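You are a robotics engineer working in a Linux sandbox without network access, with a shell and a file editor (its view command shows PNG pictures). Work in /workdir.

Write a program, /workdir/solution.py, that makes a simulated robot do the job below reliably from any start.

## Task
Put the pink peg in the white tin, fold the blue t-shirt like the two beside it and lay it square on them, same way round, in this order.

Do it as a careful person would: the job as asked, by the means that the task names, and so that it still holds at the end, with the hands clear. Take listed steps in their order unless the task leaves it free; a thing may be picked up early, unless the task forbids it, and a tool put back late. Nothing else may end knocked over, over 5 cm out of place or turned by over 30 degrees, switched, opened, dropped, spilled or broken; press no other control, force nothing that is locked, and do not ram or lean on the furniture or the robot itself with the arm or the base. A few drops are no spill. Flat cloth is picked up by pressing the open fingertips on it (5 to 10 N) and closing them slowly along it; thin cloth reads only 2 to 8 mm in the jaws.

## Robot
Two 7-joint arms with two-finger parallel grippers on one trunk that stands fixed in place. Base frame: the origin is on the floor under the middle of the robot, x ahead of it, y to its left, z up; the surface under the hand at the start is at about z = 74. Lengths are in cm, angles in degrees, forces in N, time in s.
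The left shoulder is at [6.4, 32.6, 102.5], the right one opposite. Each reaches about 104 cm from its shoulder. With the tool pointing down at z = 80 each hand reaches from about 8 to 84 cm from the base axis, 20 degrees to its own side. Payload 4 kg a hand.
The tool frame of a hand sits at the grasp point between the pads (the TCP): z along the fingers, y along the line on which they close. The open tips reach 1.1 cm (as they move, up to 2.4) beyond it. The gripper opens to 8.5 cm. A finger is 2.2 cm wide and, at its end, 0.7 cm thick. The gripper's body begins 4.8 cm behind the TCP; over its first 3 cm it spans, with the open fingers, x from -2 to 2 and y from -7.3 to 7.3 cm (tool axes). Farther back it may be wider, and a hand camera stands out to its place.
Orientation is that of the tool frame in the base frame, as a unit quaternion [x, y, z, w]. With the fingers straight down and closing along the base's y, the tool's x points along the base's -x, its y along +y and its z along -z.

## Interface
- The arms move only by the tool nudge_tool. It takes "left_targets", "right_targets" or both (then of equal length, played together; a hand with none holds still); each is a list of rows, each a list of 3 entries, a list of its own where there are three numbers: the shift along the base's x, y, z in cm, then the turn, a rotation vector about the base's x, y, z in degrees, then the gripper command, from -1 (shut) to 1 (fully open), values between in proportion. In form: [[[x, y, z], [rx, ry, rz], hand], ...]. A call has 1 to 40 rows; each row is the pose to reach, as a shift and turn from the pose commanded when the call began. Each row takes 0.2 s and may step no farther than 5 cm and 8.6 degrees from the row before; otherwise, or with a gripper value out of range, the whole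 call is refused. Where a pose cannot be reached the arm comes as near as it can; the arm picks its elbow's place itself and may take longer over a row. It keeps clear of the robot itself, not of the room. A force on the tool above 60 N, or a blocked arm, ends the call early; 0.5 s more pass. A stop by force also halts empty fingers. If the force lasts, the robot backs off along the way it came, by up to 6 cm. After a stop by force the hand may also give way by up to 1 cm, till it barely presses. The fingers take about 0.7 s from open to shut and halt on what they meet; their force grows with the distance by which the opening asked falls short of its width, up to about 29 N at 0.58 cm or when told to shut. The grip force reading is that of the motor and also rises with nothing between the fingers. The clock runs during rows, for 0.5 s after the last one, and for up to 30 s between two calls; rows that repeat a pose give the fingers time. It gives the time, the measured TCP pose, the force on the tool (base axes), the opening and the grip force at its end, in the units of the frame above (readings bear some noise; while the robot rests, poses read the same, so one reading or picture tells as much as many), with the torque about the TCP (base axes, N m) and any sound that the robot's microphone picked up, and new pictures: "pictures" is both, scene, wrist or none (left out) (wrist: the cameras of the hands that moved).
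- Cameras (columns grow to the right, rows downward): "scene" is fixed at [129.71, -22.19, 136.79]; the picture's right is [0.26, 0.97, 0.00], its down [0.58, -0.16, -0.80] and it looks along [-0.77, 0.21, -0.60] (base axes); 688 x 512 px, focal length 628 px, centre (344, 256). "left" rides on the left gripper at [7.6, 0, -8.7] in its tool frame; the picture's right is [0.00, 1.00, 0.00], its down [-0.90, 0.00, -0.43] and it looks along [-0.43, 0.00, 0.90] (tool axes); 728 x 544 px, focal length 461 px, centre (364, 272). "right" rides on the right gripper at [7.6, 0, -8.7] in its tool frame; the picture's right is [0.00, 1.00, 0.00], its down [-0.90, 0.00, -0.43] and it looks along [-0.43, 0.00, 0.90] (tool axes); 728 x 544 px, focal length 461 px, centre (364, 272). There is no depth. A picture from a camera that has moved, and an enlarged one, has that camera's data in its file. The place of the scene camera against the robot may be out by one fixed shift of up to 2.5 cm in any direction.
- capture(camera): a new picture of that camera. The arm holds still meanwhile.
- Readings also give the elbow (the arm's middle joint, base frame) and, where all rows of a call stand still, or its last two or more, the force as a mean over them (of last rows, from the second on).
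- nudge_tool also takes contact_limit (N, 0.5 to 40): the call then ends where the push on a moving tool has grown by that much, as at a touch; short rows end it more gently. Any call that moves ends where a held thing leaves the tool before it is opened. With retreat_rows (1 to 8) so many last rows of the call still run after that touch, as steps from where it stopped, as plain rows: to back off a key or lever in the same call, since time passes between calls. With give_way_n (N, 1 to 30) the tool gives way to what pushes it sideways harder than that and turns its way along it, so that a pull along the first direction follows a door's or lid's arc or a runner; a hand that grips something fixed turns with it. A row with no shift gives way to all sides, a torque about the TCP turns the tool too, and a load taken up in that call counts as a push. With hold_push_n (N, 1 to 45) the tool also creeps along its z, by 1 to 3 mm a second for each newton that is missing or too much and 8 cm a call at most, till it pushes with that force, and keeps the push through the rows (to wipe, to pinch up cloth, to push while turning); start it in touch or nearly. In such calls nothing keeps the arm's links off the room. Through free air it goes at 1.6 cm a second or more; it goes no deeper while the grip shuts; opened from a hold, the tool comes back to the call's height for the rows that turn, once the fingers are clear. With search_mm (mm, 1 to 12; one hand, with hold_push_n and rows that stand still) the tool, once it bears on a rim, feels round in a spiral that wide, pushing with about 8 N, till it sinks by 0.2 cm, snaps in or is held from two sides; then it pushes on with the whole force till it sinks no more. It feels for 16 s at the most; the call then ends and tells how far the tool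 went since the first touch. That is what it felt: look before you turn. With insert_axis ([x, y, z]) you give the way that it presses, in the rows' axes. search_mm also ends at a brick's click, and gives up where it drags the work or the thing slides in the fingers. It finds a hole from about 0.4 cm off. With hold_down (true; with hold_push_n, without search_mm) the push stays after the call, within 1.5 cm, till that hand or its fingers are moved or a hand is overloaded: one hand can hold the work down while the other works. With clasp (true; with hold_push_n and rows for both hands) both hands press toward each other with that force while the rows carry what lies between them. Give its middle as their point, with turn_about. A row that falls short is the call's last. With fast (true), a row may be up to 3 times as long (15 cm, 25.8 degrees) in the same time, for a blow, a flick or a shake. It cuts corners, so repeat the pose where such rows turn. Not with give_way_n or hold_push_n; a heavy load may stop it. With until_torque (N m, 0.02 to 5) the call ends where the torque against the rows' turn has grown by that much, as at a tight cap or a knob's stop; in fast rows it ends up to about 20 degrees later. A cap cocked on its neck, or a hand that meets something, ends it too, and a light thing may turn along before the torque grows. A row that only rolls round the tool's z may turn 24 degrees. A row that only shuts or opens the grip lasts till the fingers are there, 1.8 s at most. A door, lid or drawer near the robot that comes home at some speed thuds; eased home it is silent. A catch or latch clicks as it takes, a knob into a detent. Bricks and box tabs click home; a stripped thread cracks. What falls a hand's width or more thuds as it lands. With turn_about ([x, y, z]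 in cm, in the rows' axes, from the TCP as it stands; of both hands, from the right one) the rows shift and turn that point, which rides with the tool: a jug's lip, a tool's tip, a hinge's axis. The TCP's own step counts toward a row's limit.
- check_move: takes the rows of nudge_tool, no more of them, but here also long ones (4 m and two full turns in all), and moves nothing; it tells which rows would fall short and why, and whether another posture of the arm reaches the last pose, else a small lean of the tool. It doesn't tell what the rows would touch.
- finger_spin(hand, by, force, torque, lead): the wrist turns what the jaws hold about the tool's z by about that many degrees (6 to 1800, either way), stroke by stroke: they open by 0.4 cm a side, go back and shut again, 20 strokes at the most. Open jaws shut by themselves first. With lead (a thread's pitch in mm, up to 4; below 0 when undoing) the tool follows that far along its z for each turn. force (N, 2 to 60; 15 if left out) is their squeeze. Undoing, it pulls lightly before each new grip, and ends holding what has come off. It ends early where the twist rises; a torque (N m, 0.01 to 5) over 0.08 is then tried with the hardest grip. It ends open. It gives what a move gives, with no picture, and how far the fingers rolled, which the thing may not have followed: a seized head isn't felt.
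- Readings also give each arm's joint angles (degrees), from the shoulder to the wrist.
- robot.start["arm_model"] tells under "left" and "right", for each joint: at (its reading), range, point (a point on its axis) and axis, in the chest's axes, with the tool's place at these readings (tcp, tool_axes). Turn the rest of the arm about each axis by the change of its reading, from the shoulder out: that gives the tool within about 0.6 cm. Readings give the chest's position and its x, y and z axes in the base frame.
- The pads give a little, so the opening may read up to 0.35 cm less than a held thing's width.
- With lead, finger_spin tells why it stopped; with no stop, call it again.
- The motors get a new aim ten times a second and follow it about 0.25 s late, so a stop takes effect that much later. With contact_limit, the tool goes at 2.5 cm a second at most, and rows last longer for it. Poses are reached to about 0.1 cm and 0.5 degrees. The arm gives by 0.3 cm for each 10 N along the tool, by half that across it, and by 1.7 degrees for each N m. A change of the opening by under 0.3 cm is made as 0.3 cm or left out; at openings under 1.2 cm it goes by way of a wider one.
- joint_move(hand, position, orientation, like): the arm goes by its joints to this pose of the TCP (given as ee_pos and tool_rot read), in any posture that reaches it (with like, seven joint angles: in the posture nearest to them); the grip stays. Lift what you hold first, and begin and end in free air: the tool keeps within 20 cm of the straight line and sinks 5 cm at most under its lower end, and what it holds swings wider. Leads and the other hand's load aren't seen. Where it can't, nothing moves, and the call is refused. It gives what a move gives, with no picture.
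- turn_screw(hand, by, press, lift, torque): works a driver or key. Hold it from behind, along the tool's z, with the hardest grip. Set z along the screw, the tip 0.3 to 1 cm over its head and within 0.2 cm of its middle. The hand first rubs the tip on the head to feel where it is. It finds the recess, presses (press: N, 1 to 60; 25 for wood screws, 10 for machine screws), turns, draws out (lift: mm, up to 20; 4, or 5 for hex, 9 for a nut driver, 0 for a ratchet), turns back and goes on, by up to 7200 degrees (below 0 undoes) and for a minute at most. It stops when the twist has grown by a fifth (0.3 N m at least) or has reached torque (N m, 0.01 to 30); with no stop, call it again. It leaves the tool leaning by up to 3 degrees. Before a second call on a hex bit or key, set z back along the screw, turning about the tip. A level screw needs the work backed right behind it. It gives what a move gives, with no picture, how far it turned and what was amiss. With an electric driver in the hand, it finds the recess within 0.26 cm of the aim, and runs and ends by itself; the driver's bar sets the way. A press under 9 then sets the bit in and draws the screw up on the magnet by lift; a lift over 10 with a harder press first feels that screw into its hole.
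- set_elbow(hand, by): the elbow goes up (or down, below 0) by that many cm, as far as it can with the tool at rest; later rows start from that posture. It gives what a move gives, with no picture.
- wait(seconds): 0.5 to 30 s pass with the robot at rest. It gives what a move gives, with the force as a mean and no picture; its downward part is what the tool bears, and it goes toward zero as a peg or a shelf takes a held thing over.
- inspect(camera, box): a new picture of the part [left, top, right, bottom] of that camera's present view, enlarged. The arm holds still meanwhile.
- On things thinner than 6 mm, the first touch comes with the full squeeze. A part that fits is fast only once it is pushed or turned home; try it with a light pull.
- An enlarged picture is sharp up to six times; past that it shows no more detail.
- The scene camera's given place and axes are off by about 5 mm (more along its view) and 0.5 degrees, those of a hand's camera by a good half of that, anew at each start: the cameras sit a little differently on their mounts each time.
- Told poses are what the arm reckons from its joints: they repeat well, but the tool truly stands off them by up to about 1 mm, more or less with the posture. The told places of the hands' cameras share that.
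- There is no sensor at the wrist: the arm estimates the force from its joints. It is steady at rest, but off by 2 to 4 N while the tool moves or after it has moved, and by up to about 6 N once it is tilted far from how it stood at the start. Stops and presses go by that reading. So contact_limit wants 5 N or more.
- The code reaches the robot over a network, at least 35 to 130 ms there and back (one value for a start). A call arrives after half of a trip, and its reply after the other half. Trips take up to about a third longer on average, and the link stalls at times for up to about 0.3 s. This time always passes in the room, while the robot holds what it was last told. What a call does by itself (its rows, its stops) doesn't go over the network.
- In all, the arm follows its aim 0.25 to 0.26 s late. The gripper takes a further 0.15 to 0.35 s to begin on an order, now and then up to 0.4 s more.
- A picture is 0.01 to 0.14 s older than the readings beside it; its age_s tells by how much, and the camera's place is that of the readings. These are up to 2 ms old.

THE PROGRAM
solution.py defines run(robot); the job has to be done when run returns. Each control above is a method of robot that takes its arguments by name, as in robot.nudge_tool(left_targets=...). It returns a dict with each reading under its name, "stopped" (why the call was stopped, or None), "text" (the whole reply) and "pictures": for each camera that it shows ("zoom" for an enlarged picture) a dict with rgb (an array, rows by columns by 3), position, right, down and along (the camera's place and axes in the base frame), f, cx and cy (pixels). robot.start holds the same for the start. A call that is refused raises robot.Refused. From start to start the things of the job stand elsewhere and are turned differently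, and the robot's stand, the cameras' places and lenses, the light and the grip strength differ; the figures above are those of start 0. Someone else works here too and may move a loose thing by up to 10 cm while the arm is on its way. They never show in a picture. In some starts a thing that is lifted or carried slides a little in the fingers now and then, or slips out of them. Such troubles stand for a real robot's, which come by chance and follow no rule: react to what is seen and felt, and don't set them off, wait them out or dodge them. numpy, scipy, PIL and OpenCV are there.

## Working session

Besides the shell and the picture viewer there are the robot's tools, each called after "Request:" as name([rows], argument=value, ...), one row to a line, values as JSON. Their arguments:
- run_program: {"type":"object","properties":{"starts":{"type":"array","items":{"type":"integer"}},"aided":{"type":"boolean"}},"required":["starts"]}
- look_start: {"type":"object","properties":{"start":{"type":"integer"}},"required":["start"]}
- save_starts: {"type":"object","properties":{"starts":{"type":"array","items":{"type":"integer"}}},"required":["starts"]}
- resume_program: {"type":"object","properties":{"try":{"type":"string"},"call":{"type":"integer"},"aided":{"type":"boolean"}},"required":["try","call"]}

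Start 0 reads:
t: 0.0
left_ee_pos: [45.73, 29.33, 102.44]
left_tool_rot: [0.001, 1.0, 0.0, 0.0]
left_contact_force: [0.0, 0.0, 0.0]
left_ft_torque: [0.0, 0.0, 0.0]
left_gripper_width: 8.51
left_grip_force: 0.1
left_joint angles: [132.5, -47.8, 80.0, 96.2, 47.0, 93.1, 126.2]
left_elbow: [27.6, 54.91, 131.19]
right_ee_pos: [52.27, -14.83, 101.17]
right_tool_rot: [0.0, 1.0, 0.0, -0.001]
right_contact_force: [0.0, 0.0, 0.0]
right_ft_torque: [0.0, 0.0, 0.0]
right_gripper_width: 8.51
right_grip_force: 0.1
right_joint angles: [0.3, 31.7, -36.2, 76.1, 18.5, 78.0, 143.8]
right_elbow: [27.79, -33.48, 138.51]
chest position: [0.02, -0.0, 102.48]
chest axes: [[1.0, 0.0, 0.0], [0.0, 1.0, 0.0], [0.0, 0.0, 1.0]]
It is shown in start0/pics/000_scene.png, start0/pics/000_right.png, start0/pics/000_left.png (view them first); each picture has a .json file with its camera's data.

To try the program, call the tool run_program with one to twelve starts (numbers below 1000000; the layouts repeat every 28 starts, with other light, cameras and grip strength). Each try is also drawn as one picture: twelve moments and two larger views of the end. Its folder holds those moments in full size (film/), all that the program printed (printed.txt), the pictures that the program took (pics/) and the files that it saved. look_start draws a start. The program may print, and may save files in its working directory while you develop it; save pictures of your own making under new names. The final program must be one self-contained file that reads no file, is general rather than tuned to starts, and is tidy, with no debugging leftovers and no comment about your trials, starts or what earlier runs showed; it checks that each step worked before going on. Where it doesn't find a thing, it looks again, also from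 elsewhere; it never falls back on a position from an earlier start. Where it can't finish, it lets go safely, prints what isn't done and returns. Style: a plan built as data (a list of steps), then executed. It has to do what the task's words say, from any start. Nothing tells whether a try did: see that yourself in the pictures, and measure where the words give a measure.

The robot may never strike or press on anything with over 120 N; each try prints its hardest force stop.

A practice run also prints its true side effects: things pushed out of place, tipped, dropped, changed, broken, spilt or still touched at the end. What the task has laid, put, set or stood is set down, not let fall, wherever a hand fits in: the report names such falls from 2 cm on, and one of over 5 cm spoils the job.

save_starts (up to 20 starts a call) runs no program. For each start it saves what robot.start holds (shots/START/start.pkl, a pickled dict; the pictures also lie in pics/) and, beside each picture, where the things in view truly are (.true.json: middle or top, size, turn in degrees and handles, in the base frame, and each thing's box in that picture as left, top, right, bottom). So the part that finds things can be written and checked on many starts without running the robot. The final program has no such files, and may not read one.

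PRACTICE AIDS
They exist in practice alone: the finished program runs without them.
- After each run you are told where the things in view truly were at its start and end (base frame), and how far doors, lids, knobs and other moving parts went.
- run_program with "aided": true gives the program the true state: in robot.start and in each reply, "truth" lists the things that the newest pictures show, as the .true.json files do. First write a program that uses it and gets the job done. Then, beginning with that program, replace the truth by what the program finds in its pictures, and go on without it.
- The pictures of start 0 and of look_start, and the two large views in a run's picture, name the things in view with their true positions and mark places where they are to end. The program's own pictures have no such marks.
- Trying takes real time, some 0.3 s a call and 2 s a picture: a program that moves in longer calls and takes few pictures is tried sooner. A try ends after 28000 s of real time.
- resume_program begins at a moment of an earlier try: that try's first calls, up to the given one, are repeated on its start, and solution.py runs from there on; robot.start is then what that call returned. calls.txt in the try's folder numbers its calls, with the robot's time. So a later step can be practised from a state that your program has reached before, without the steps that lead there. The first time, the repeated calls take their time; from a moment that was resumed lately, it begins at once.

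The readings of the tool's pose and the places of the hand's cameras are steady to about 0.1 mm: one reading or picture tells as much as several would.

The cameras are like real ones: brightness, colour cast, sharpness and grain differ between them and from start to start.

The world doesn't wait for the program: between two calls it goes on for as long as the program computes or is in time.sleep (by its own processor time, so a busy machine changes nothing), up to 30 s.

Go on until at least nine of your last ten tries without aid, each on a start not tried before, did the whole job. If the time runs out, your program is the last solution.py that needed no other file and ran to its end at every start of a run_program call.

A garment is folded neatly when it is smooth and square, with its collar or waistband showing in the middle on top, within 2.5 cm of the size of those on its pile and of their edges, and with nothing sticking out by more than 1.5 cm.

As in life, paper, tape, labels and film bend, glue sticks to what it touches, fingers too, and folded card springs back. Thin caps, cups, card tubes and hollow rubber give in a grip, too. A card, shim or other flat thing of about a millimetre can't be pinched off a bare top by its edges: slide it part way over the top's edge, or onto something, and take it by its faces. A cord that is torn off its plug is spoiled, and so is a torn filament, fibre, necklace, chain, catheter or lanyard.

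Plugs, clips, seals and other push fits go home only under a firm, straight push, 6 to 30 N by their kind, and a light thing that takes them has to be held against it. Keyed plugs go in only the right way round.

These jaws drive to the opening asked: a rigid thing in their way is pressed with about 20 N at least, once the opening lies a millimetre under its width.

```bash
cd /workdir; ls -laR . | head -50; for f in start0/pics/*.json; do echo $f; cat $f; echo; done; nproc; python3 -V
```

```text
.:
total 16
drwxr-xr-x  4 agent agent 4096 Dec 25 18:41 .
drwxr-xr-x 22 root  root  4096 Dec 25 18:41 ..
drwxr-xr-x  2 agent agent 4096 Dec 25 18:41 pics
drwxr-xr-x  3 agent agent 4096 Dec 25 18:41 start0

./pics:
total 8
drwxr-xr-x 2 agent agent 4096 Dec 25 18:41 .
drwxr-xr-x 4 agent agent 4096 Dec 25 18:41 ..

./start0:
total 12
drwxr-xr-x 3 agent agent 4096 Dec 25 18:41 .
drwxr-xr-x 4 agent agent 4096 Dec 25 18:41 ..
drwxr-xr-x 2 agent agent 4096 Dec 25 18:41 pics

./start0/pics:
total 1544
drwxr-xr-x 2 agent agent   4096 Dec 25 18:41 .
drwxr-xr-x 3 agent agent   4096 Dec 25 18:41 ..
-rw-r--r-- 1 agent agent    194 Jan  1  1970 000_left.json
-rw-r--r-- 1 agent agent 563190 Jan  1  1970 000_left.png
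-rw-r--r-- 1 agent agent    194 Jan  1  1970 000_right.json
-rw-r--r-- 1 agent agent 487023 Jan  1  1970 000_right.png
-rw-r--r-- 1 agent agent    197 Jan  1  1970 000_scene.json
-rw-r--r-- 1 agent agent 505699 Jan  1  1970 000_scene.png
start0/pics/000_left.json
{"position": [38.03, 29.24, 111.09], "right": [0.0014, 1.0, 0.0004], "down": [0.9026, -0.0013, 0.4304], "along": [0.4304, -0.0003, -0.9026], "f": 460.7, "cx": 364.0, "cy": 272.0, "age_s": 0.018}
start0/pics/000_right.json
{"position": [44.69, -14.81, 109.82], "right": [-0.0004, 1.0, 0.0006], "down": [0.9034, 0.0001, 0.4288], "along": [0.4288, 0.0008, -0.9034], "f": 460.7, "cx": 364.0, "cy": 272.0, "age_s": 0.025}
start0/pics/000_scene.json
{"position": [129.71, -22.19, 136.79], "right": [0.2614, 0.9652, 0.0], "down": [0.5775, -0.1564, -0.8013], "along": [-0.7734, 0.2095, -0.5983], "f": 627.7, "cx": 344.0, "cy": 256.0, "age_s": 0.068}
2
Python 3.13.15
```

View /workdir/start0/pics/000_scene.png

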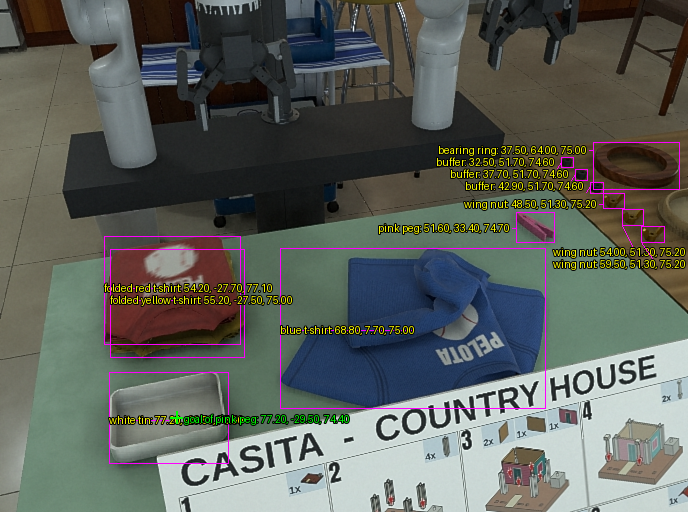

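View /workdir/start0/pics/000_left.png

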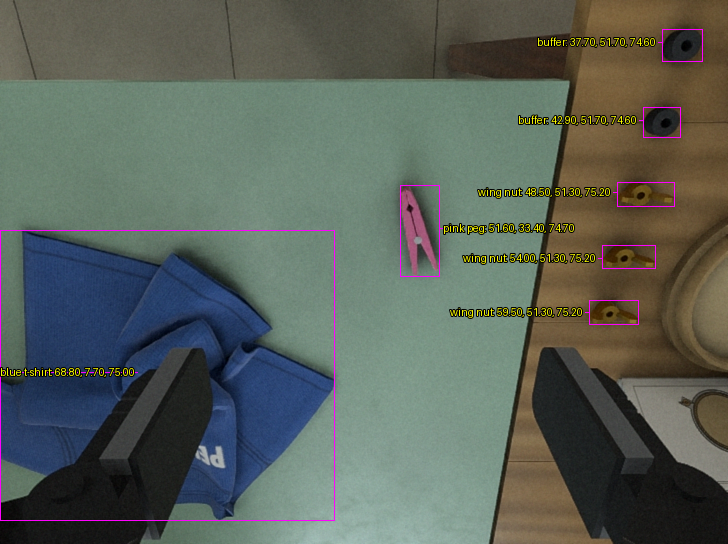

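View /workdir/start0/pics/000_right.png

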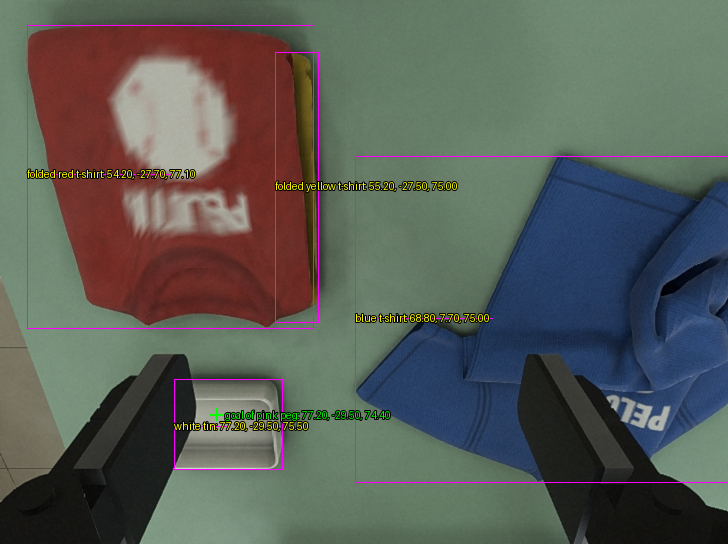

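Request:
save_starts(starts=[0,1,2,3,4,5,6,7,8,9,10,11,12,13,14,15,16,17,18,19])

```text
shots/0: start.pkl, pics/000_scene.true.json, pics/000_right.true.json, pics/000_left.true.json
shots/1: start.pkl, pics/000_scene.true.json, pics/000_right.true.json, pics/000_left.true.json
shots/2: start.pkl, pics/000_scene.true.json, pics/000_right.true.json, pics/000_left.true.json
shots/3: start.pkl, pics/000_scene.true.json, pics/000_right.true.json, pics/000_left.true.json
shots/4: start.pkl, pics/000_scene.true.json, pics/000_right.true.json, pics/000_left.true.json
shots/5: start.pkl, pics/000_scene.true.json, pics/000_right.true.json, pics/000_left.true.json
shots/6: start.pkl, pics/000_scene.true.json, pics/000_right.true.json, pics/000_left.true.json
shots/7: start.pkl, pics/000_scene.true.json, pics/000_right.true.json, pics/000_left.true.json
shots/8: start.pkl, pics/000_scene.true.json, pics/000_right.true.json, pics/000_left.true.json
shots/9: start.pkl, pics/000_scene.true.json, pics/000_right.true.json, pics/000_left.true.json
shots/10: start.pkl, pics/000_scene.true.json, pics/000_right.true.json, pics/000_left.true.json
shots/11: start.pkl, pics/000_scene.true.json, pics/000_right.true.json, pics/000_left.true.json
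shots/12: start.pkl, pics/000_scene.true.json, pics/000_right.true.json, pics/000_left.true.json
shots/13: start.pkl, pics/000_scene.true.json, pics/000_right.true.json, pics/000_left.true.json
shots/14: start.pkl, pics/000_scene.true.json, pics/000_right.true.json, pics/000_left.true.json
shots/15: start.pkl, pics/000_scene.true.json, pics/000_right.true.json, pics/000_left.true.json
shots/16: start.pkl, pics/000_scene.true.json, pics/000_right.true.json, pics/000_left.true.json
shots/17: start.pkl, pics/000_scene.true.json, pics/000_right.true.json, pics/000_left.true.json
shots/18: start.pkl, pics/000_scene.true.json, pics/000_right.true.json, pics/000_left.true.json
shots/19: start.pkl, pics/000_scene.true.json, pics/000_right.true.json, pics/000_left.true.json
```

Request:
save_starts(starts=[20,21,22,23,24,25,26,27,28,29,30,31])

```text
shots/20: start.pkl, pics/000_scene.true.json, pics/000_right.true.json, pics/000_left.true.json
shots/21: start.pkl, pics/000_scene.true.json, pics/000_right.true.json, pics/000_left.true.json
shots/22: start.pkl, pics/000_scene.true.json, pics/000_right.true.json, pics/000_left.true.json
shots/23: start.pkl, pics/000_scene.true.json, pics/000_right.true.json, pics/000_left.true.json
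shots/24: start.pkl, pics/000_scene.true.json, pics/000_right.true.json, pics/000_left.true.json
shots/25: start.pkl, pics/000_scene.true.json, pics/000_right.true.json, pics/000_left.true.json
shots/26: start.pkl, pics/000_scene.true.json, pics/000_right.true.json, pics/000_left.true.json
shots/27: start.pkl, pics/000_scene.true.json, pics/000_right.true.json, pics/000_left.true.json
shots/28: start.pkl, pics/000_scene.true.json, pics/000_right.true.json, pics/000_left.true.json
shots/29: start.pkl, pics/000_scene.true.json, pics/000_right.true.json, pics/000_left.true.json
shots/30: start.pkl, pics/000_scene.true.json, pics/000_right.true.json, pics/000_left.true.json
shots/31: start.pkl, pics/000_scene.true.json, pics/000_right.true.json, pics/000_left.true.json
```

```bash
cd /workdir; ls shots/0 shots/0/pics; cat shots/0/pics/000_scene.true.json; echo; python3 -c "
import pickle
d=pickle.load(open('shots/0/start.pkl','rb'))
for k,v in d.items():
    if k!='pictures': print(k,v)
print({k:{a:(b.shape if a=='rgb' else b) for a,b in v.items()} for k,v in d['pictures'].items()})
"; pip list 2>/dev/null; free -g; which gcc g++ cc
```

```text
shots/0:
pics
start.pkl

shots/0/pics:
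000_left.json
000_left.png
000_left.true.json
000_right.json
000_right.png
000_right.true.json
000_scene.json
000_scene.png
000_scene.true.json
{"time_s": 0.0, "things": [{"name": "pink peg", "centre": [51.6, 33.4, 74.7], "size": [7.4, 2.2, 1.5], "yaw": -164.0, "tilt": 0, "foot_top_z": [74.0, 75.5], "box": [516, 212, 554, 242]}, {"name": "pelota tin", "top": [77.2, -29.5, 74.4], "size": [12.4, 8.4], "yaw": -90.0}, {"name": "blue t-shirt", "centre": [68.8, 7.7, 75.0], "corners": [[51.6, 0.1, 74.2], [74.2, -15.5, 74.3], [86.5, 14.0, 74.8], [67.5, 26.1, 74.2]], "top_z": 79.9, "own_corners": [[61.5, 20.5, 74.2], [51.6, 0.1, 74.2], [75.3, -14.8, 74.3], [68.7, 25.9, 74.1]], "lies_open": 0.58, "neck": [85.3, 9.7, 74.2], "box": [280, 248, 545, 408]}, {"name": "folded red t-shirt", "centre": [54.2, -27.7, 77.1], "size": [18.9, 22.9, 2.1], "yaw": -91.0, "tilt": 0, "foot_top_z": [76.1, 78.2], "box": [104, 236, 240, 344]}, {"name": "folded yellow t-shirt", "centre": [55.2, -27.5, 75.0], "size": [18.9, 22.9, 2.1], "yaw": -94.0, "tilt": 0, "foot_top_z": [73.8, 76.2], "box": [110, 249, 244, 357]}, {"name": "wing nut", "centre": [48.5, 51.3, 75.2], "size": [4.0, 1.7, 2.4], "yaw": -90.0, "tilt": 0, "foot_top_z": [74.0, 76.4], "box": [603, 193, 624, 208]}, {"name": "buffer", "centre": [42.9, 51.7, 74.6], "size": [2.0, 1.9, 1.2], "yaw": -90.0, "tilt": 0, "foot_top_z": [74.0, 75.2], "box": [590, 182, 603, 193]}, {"name": "wing nut", "centre": [54.0, 51.3, 75.2], "size": [4.0, 1.7, 2.4], "yaw": -90.0, "tilt": 0, "foot_top_z": [74.0, 76.4], "box": [622, 209, 643, 225]}, {"name": "buffer", "centre": [37.7, 51.7, 74.6], "size": [2.0, 1.9, 1.2], "yaw": -90.0, "tilt": 0, "foot_top_z": [74.0, 75.2], "box": [575, 169, 587, 180]}, {"name": "wing nut", "centre": [59.5, 51.3, 75.2], "size": [4.0, 1.7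, 2.4], "yaw": -90.0, "tilt": 0, "foot_top_z": [74.0, 76.4], "box": [641, 226, 664, 242]}, {"name": "buffer", "centre": [32.5, 51.7, 74.6], "size": [2.0, 1.9, 1.2], "yaw": -90.0, "tilt": 0, "foot_top_z": [74.0, 75.2], "box": [561, 157, 573, 167]}, {"name": "white tin", "centre": [77.2, -29.5, 75.5], "size": [13.0, 9.0, 3.0], "yaw": -90.0, "tilt": 0, "foot_top_z": [74.0, 77.0], "box": [109, 372, 228, 463]}, {"name": "bearing ring", "centre": [37.5, 64.0, 75.0], "size": [15.6, 15.6, 2.1], "yaw": -90.0, "tilt": 0, "foot_top_z": [74.0, 76.1], "box": [593, 142, 679, 189]}]}
stopped None
text t: 0.0
left_ee_pos: [45.73, 29.33, 102.44]
left_tool_rot: [0.001, 1.0, 0.0, 0.0]
left_contact_force: [0.0, 0.0, 0.0]
left_ft_torque: [0.0, 0.0, 0.0]
left_gripper_width: 8.51
left_grip_force: 0.1
left_joint angles: [132.5, -47.8, 80.0, 96.2, 47.0, 93.1, 126.2]
left_elbow: [27.6, 54.91, 131.19]
right_ee_pos: [52.27, -14.83, 101.17]
right_tool_rot: [0.0, 1.0, 0.0, -0.001]
right_contact_force: [0.0, 0.0, 0.0]
right_ft_torque: [0.0, 0.0, 0.0]
right_gripper_width: 8.51
right_grip_force: 0.1
right_joint angles: [0.3, 31.7, -36.2, 76.1, 18.5, 78.0, 143.8]
right_elbow: [27.79, -33.48, 138.51]
chest position: [0.02, -0.0, 102.48]
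chest axes: [[1.0, 0.0, 0.0], [0.0, 1.0, 0.0], [0.0, 0.0, 1.0]]
t 0.0
left_ee_pos [45.73, 29.33, 102.44]
left_tool_rot [0.001, 1.0, 0.0, 0.0]
left_contact_force [0.0, 0.0, 0.0]
left_ft_torque [0.0, 0.0, 0.0]
left_gripper_width 8.51
left_grip_force 0.1
left_joint angles [132.5, -47.8, 80.0, 96.2, 47.0, 93.1, 126.2]
left_elbow [27.6, 54.91, 131.19]
right_ee_pos [52.27, -14.83, 101.17]
right_tool_rot [0.0, 1.0, 0.0, -0.001]
right_contact_force [0.0, 0.0, 0.0]
right_ft_torque [0.0, 0.0, 0.0]
right_gripper_width 8.51
right_grip_force 0.1
right_joint angles [0.3, 31.7, -36.2, 76.1, 18.5, 78.0, 143.8]
right_elbow [27.79, -33.48, 138.51]
chest position [0.02, -0.0, 102.48]
chest axes [[1.0, 0.0, 0.0], [0.0, 1.0, 0.0], [0.0, 0.0, 1.0]]
arm_model {'left': {'at': [132.55, -47.81, 80.05, 96.17, 46.96, 93.14, 126.25], 'range': [[-175.0, 175.0], [-126.0, 126.0], [-175.0, 175.0], [2.0, 145.0], [-175.0, 175.0], [-117.0, 117.0], [-175.0, 175.0]], 'point': [[6.0, 33.0, -12.84], [6.4, 32.64, 0.0], [17.41, 43.69, 14.13], [27.58, 54.94, 28.72], [39.5, 37.91, 30.34], [45.74, 29.36, 30.92], [45.73, 29.34, 14.18]], 'axis': [[0.0, 0.0, -1.0], [0.7367, -0.6762, 0.0], [0.501, 0.5459, 0.6715], [0.5746, 0.3704, -0.7298], [0.5896, -0.8058, 0.0552], [0.807, 0.5905, 0.0], [0.0002, -0.0004, -1.0]], 'slides': [False, False, False, False, False, False, False], 'tcp': [45.73, 29.34, -0.03], 'tool_axes': [[-1.0, 0.001, -0.0002], [0.001, 1.0, -0.0004], [0.0002, -0.0004, -1.0]]}, 'right': {'at': [0.34, 31.75, -36.17, 76.11, 18.47, 78.03, 143.84], 'range': [[-175.0, 175.0], [-126.0, 126.0], [-175.0, 175.0], [2.0, 145.0], [-175.0, 175.0], [-117.0, 117.0], [-175.0, 175.0]], 'point': [[6.0, -33.0, -12.84], [6.0, -33.54, 0.0], [17.08, -34.11, 17.89], [27.82, -33.53, 35.98], [43.95, -20.98, 31.83], [52.3, -14.84, 29.63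], [52.27, -14.83, 12.88]], 'axis': [[0.0, 0.0, 1.0], [-0.006, 1.0, 0.0], [-0.5262, -0.0031, -0.8504], [-0.5067, 0.8043, 0.3105], [-0.7893, -0.5777, 0.2083], [-0.5905, 0.8071, 0.0008], [0.0012, 0.0, 1.0]], 'slides': [False, False, False, False, False, False, False], 'tcp': [52.25, -14.83, -1.32], 'tool_axes': [[-1.0, -0.0005, 0.0012], [-0.0005, 1.0, 0.0001], [-0.0012, 0.0, -1.0]]}}
{'scene': {'position': array([129.71, -22.19, 136.79]), 'right': array([0.2614, 0.9652, 0.    ]), 'down': array([ 0.5775, -0.1564, -0.8013]), 'along': array([-0.7734,  0.2095, -0.5983]), 'f': 627.7, 'cx': 344.0, 'cy': 256.0, 'age_s': 0.068, 'rgb': (512, 688, 3)}, 'right': {'position': array([ 44.69, -14.81, 109.82]), 'right': array([-4.e-04,  1.e+00,  6.e-04]), 'down': array([9.034e-01, 1.000e-04, 4.288e-01]), 'along': array([ 4.288e-01,  8.000e-04, -9.034e-01]), 'f': 460.7, 'cx': 364.0, 'cy': 272.0, 'age_s': 0.025, 'rgb': (544, 728, 3)}, 'left': {'position': array([ 38.03,  29.24, 111.09]), 'right': array([1.4e-03, 1.0e+00, 4.0e-04]), 'down': array([ 0.9026, -0.0013,  0.4304]), 'along': array([ 4.304e-01, -3.000e-04, -9.026e-01]), 'f': 460.7, 'cx': 364.0, 'cy': 272.0, 'age_s': 0.018, 'rgb': (544, 728, 3)}}
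               total        used        free      shared  buff/cache   available
Mem:               3           0           3           0           0           3
Swap:              0           0           0which: no gcc in (/usr/local/sbin:/usr/local/bin:/usr/sbin:/usr/bin:/sbin:/bin)
which: no g++ in (/usr/local/sbin:/usr/local/bin:/usr/sbin:/usr/bin:/sbin:/bin)
which: no cc in (/usr/local/sbin:/usr/local/bin:/usr/sbin:/usr/bin:/sbin:/bin)
```

```bash
cd /workdir; mkdir -p dev view; cat > dev/montage.py <<'E'
import pickle, numpy as np, cv2
for g in range(0,32,8):
    ims=[]
    for s in range(g,g+8):
        d=pickle.load(open(f'shots/{s}/start.pkl','rb'))
        im=d['pictures']['scene']['rgb'].copy()
        cv2.putText(im,str(s),(10,40),0,1.3,(255,255,0),3)
        ims.append(im)
    M=np.vstack([np.hstack(ims[i:i+2]) for i in range(0,8,2)])
    cv2.imwrite(f'view/m{g}.png',M[...,::-1])
E
python3 dev/montage.py
```

```text
(no output)
```

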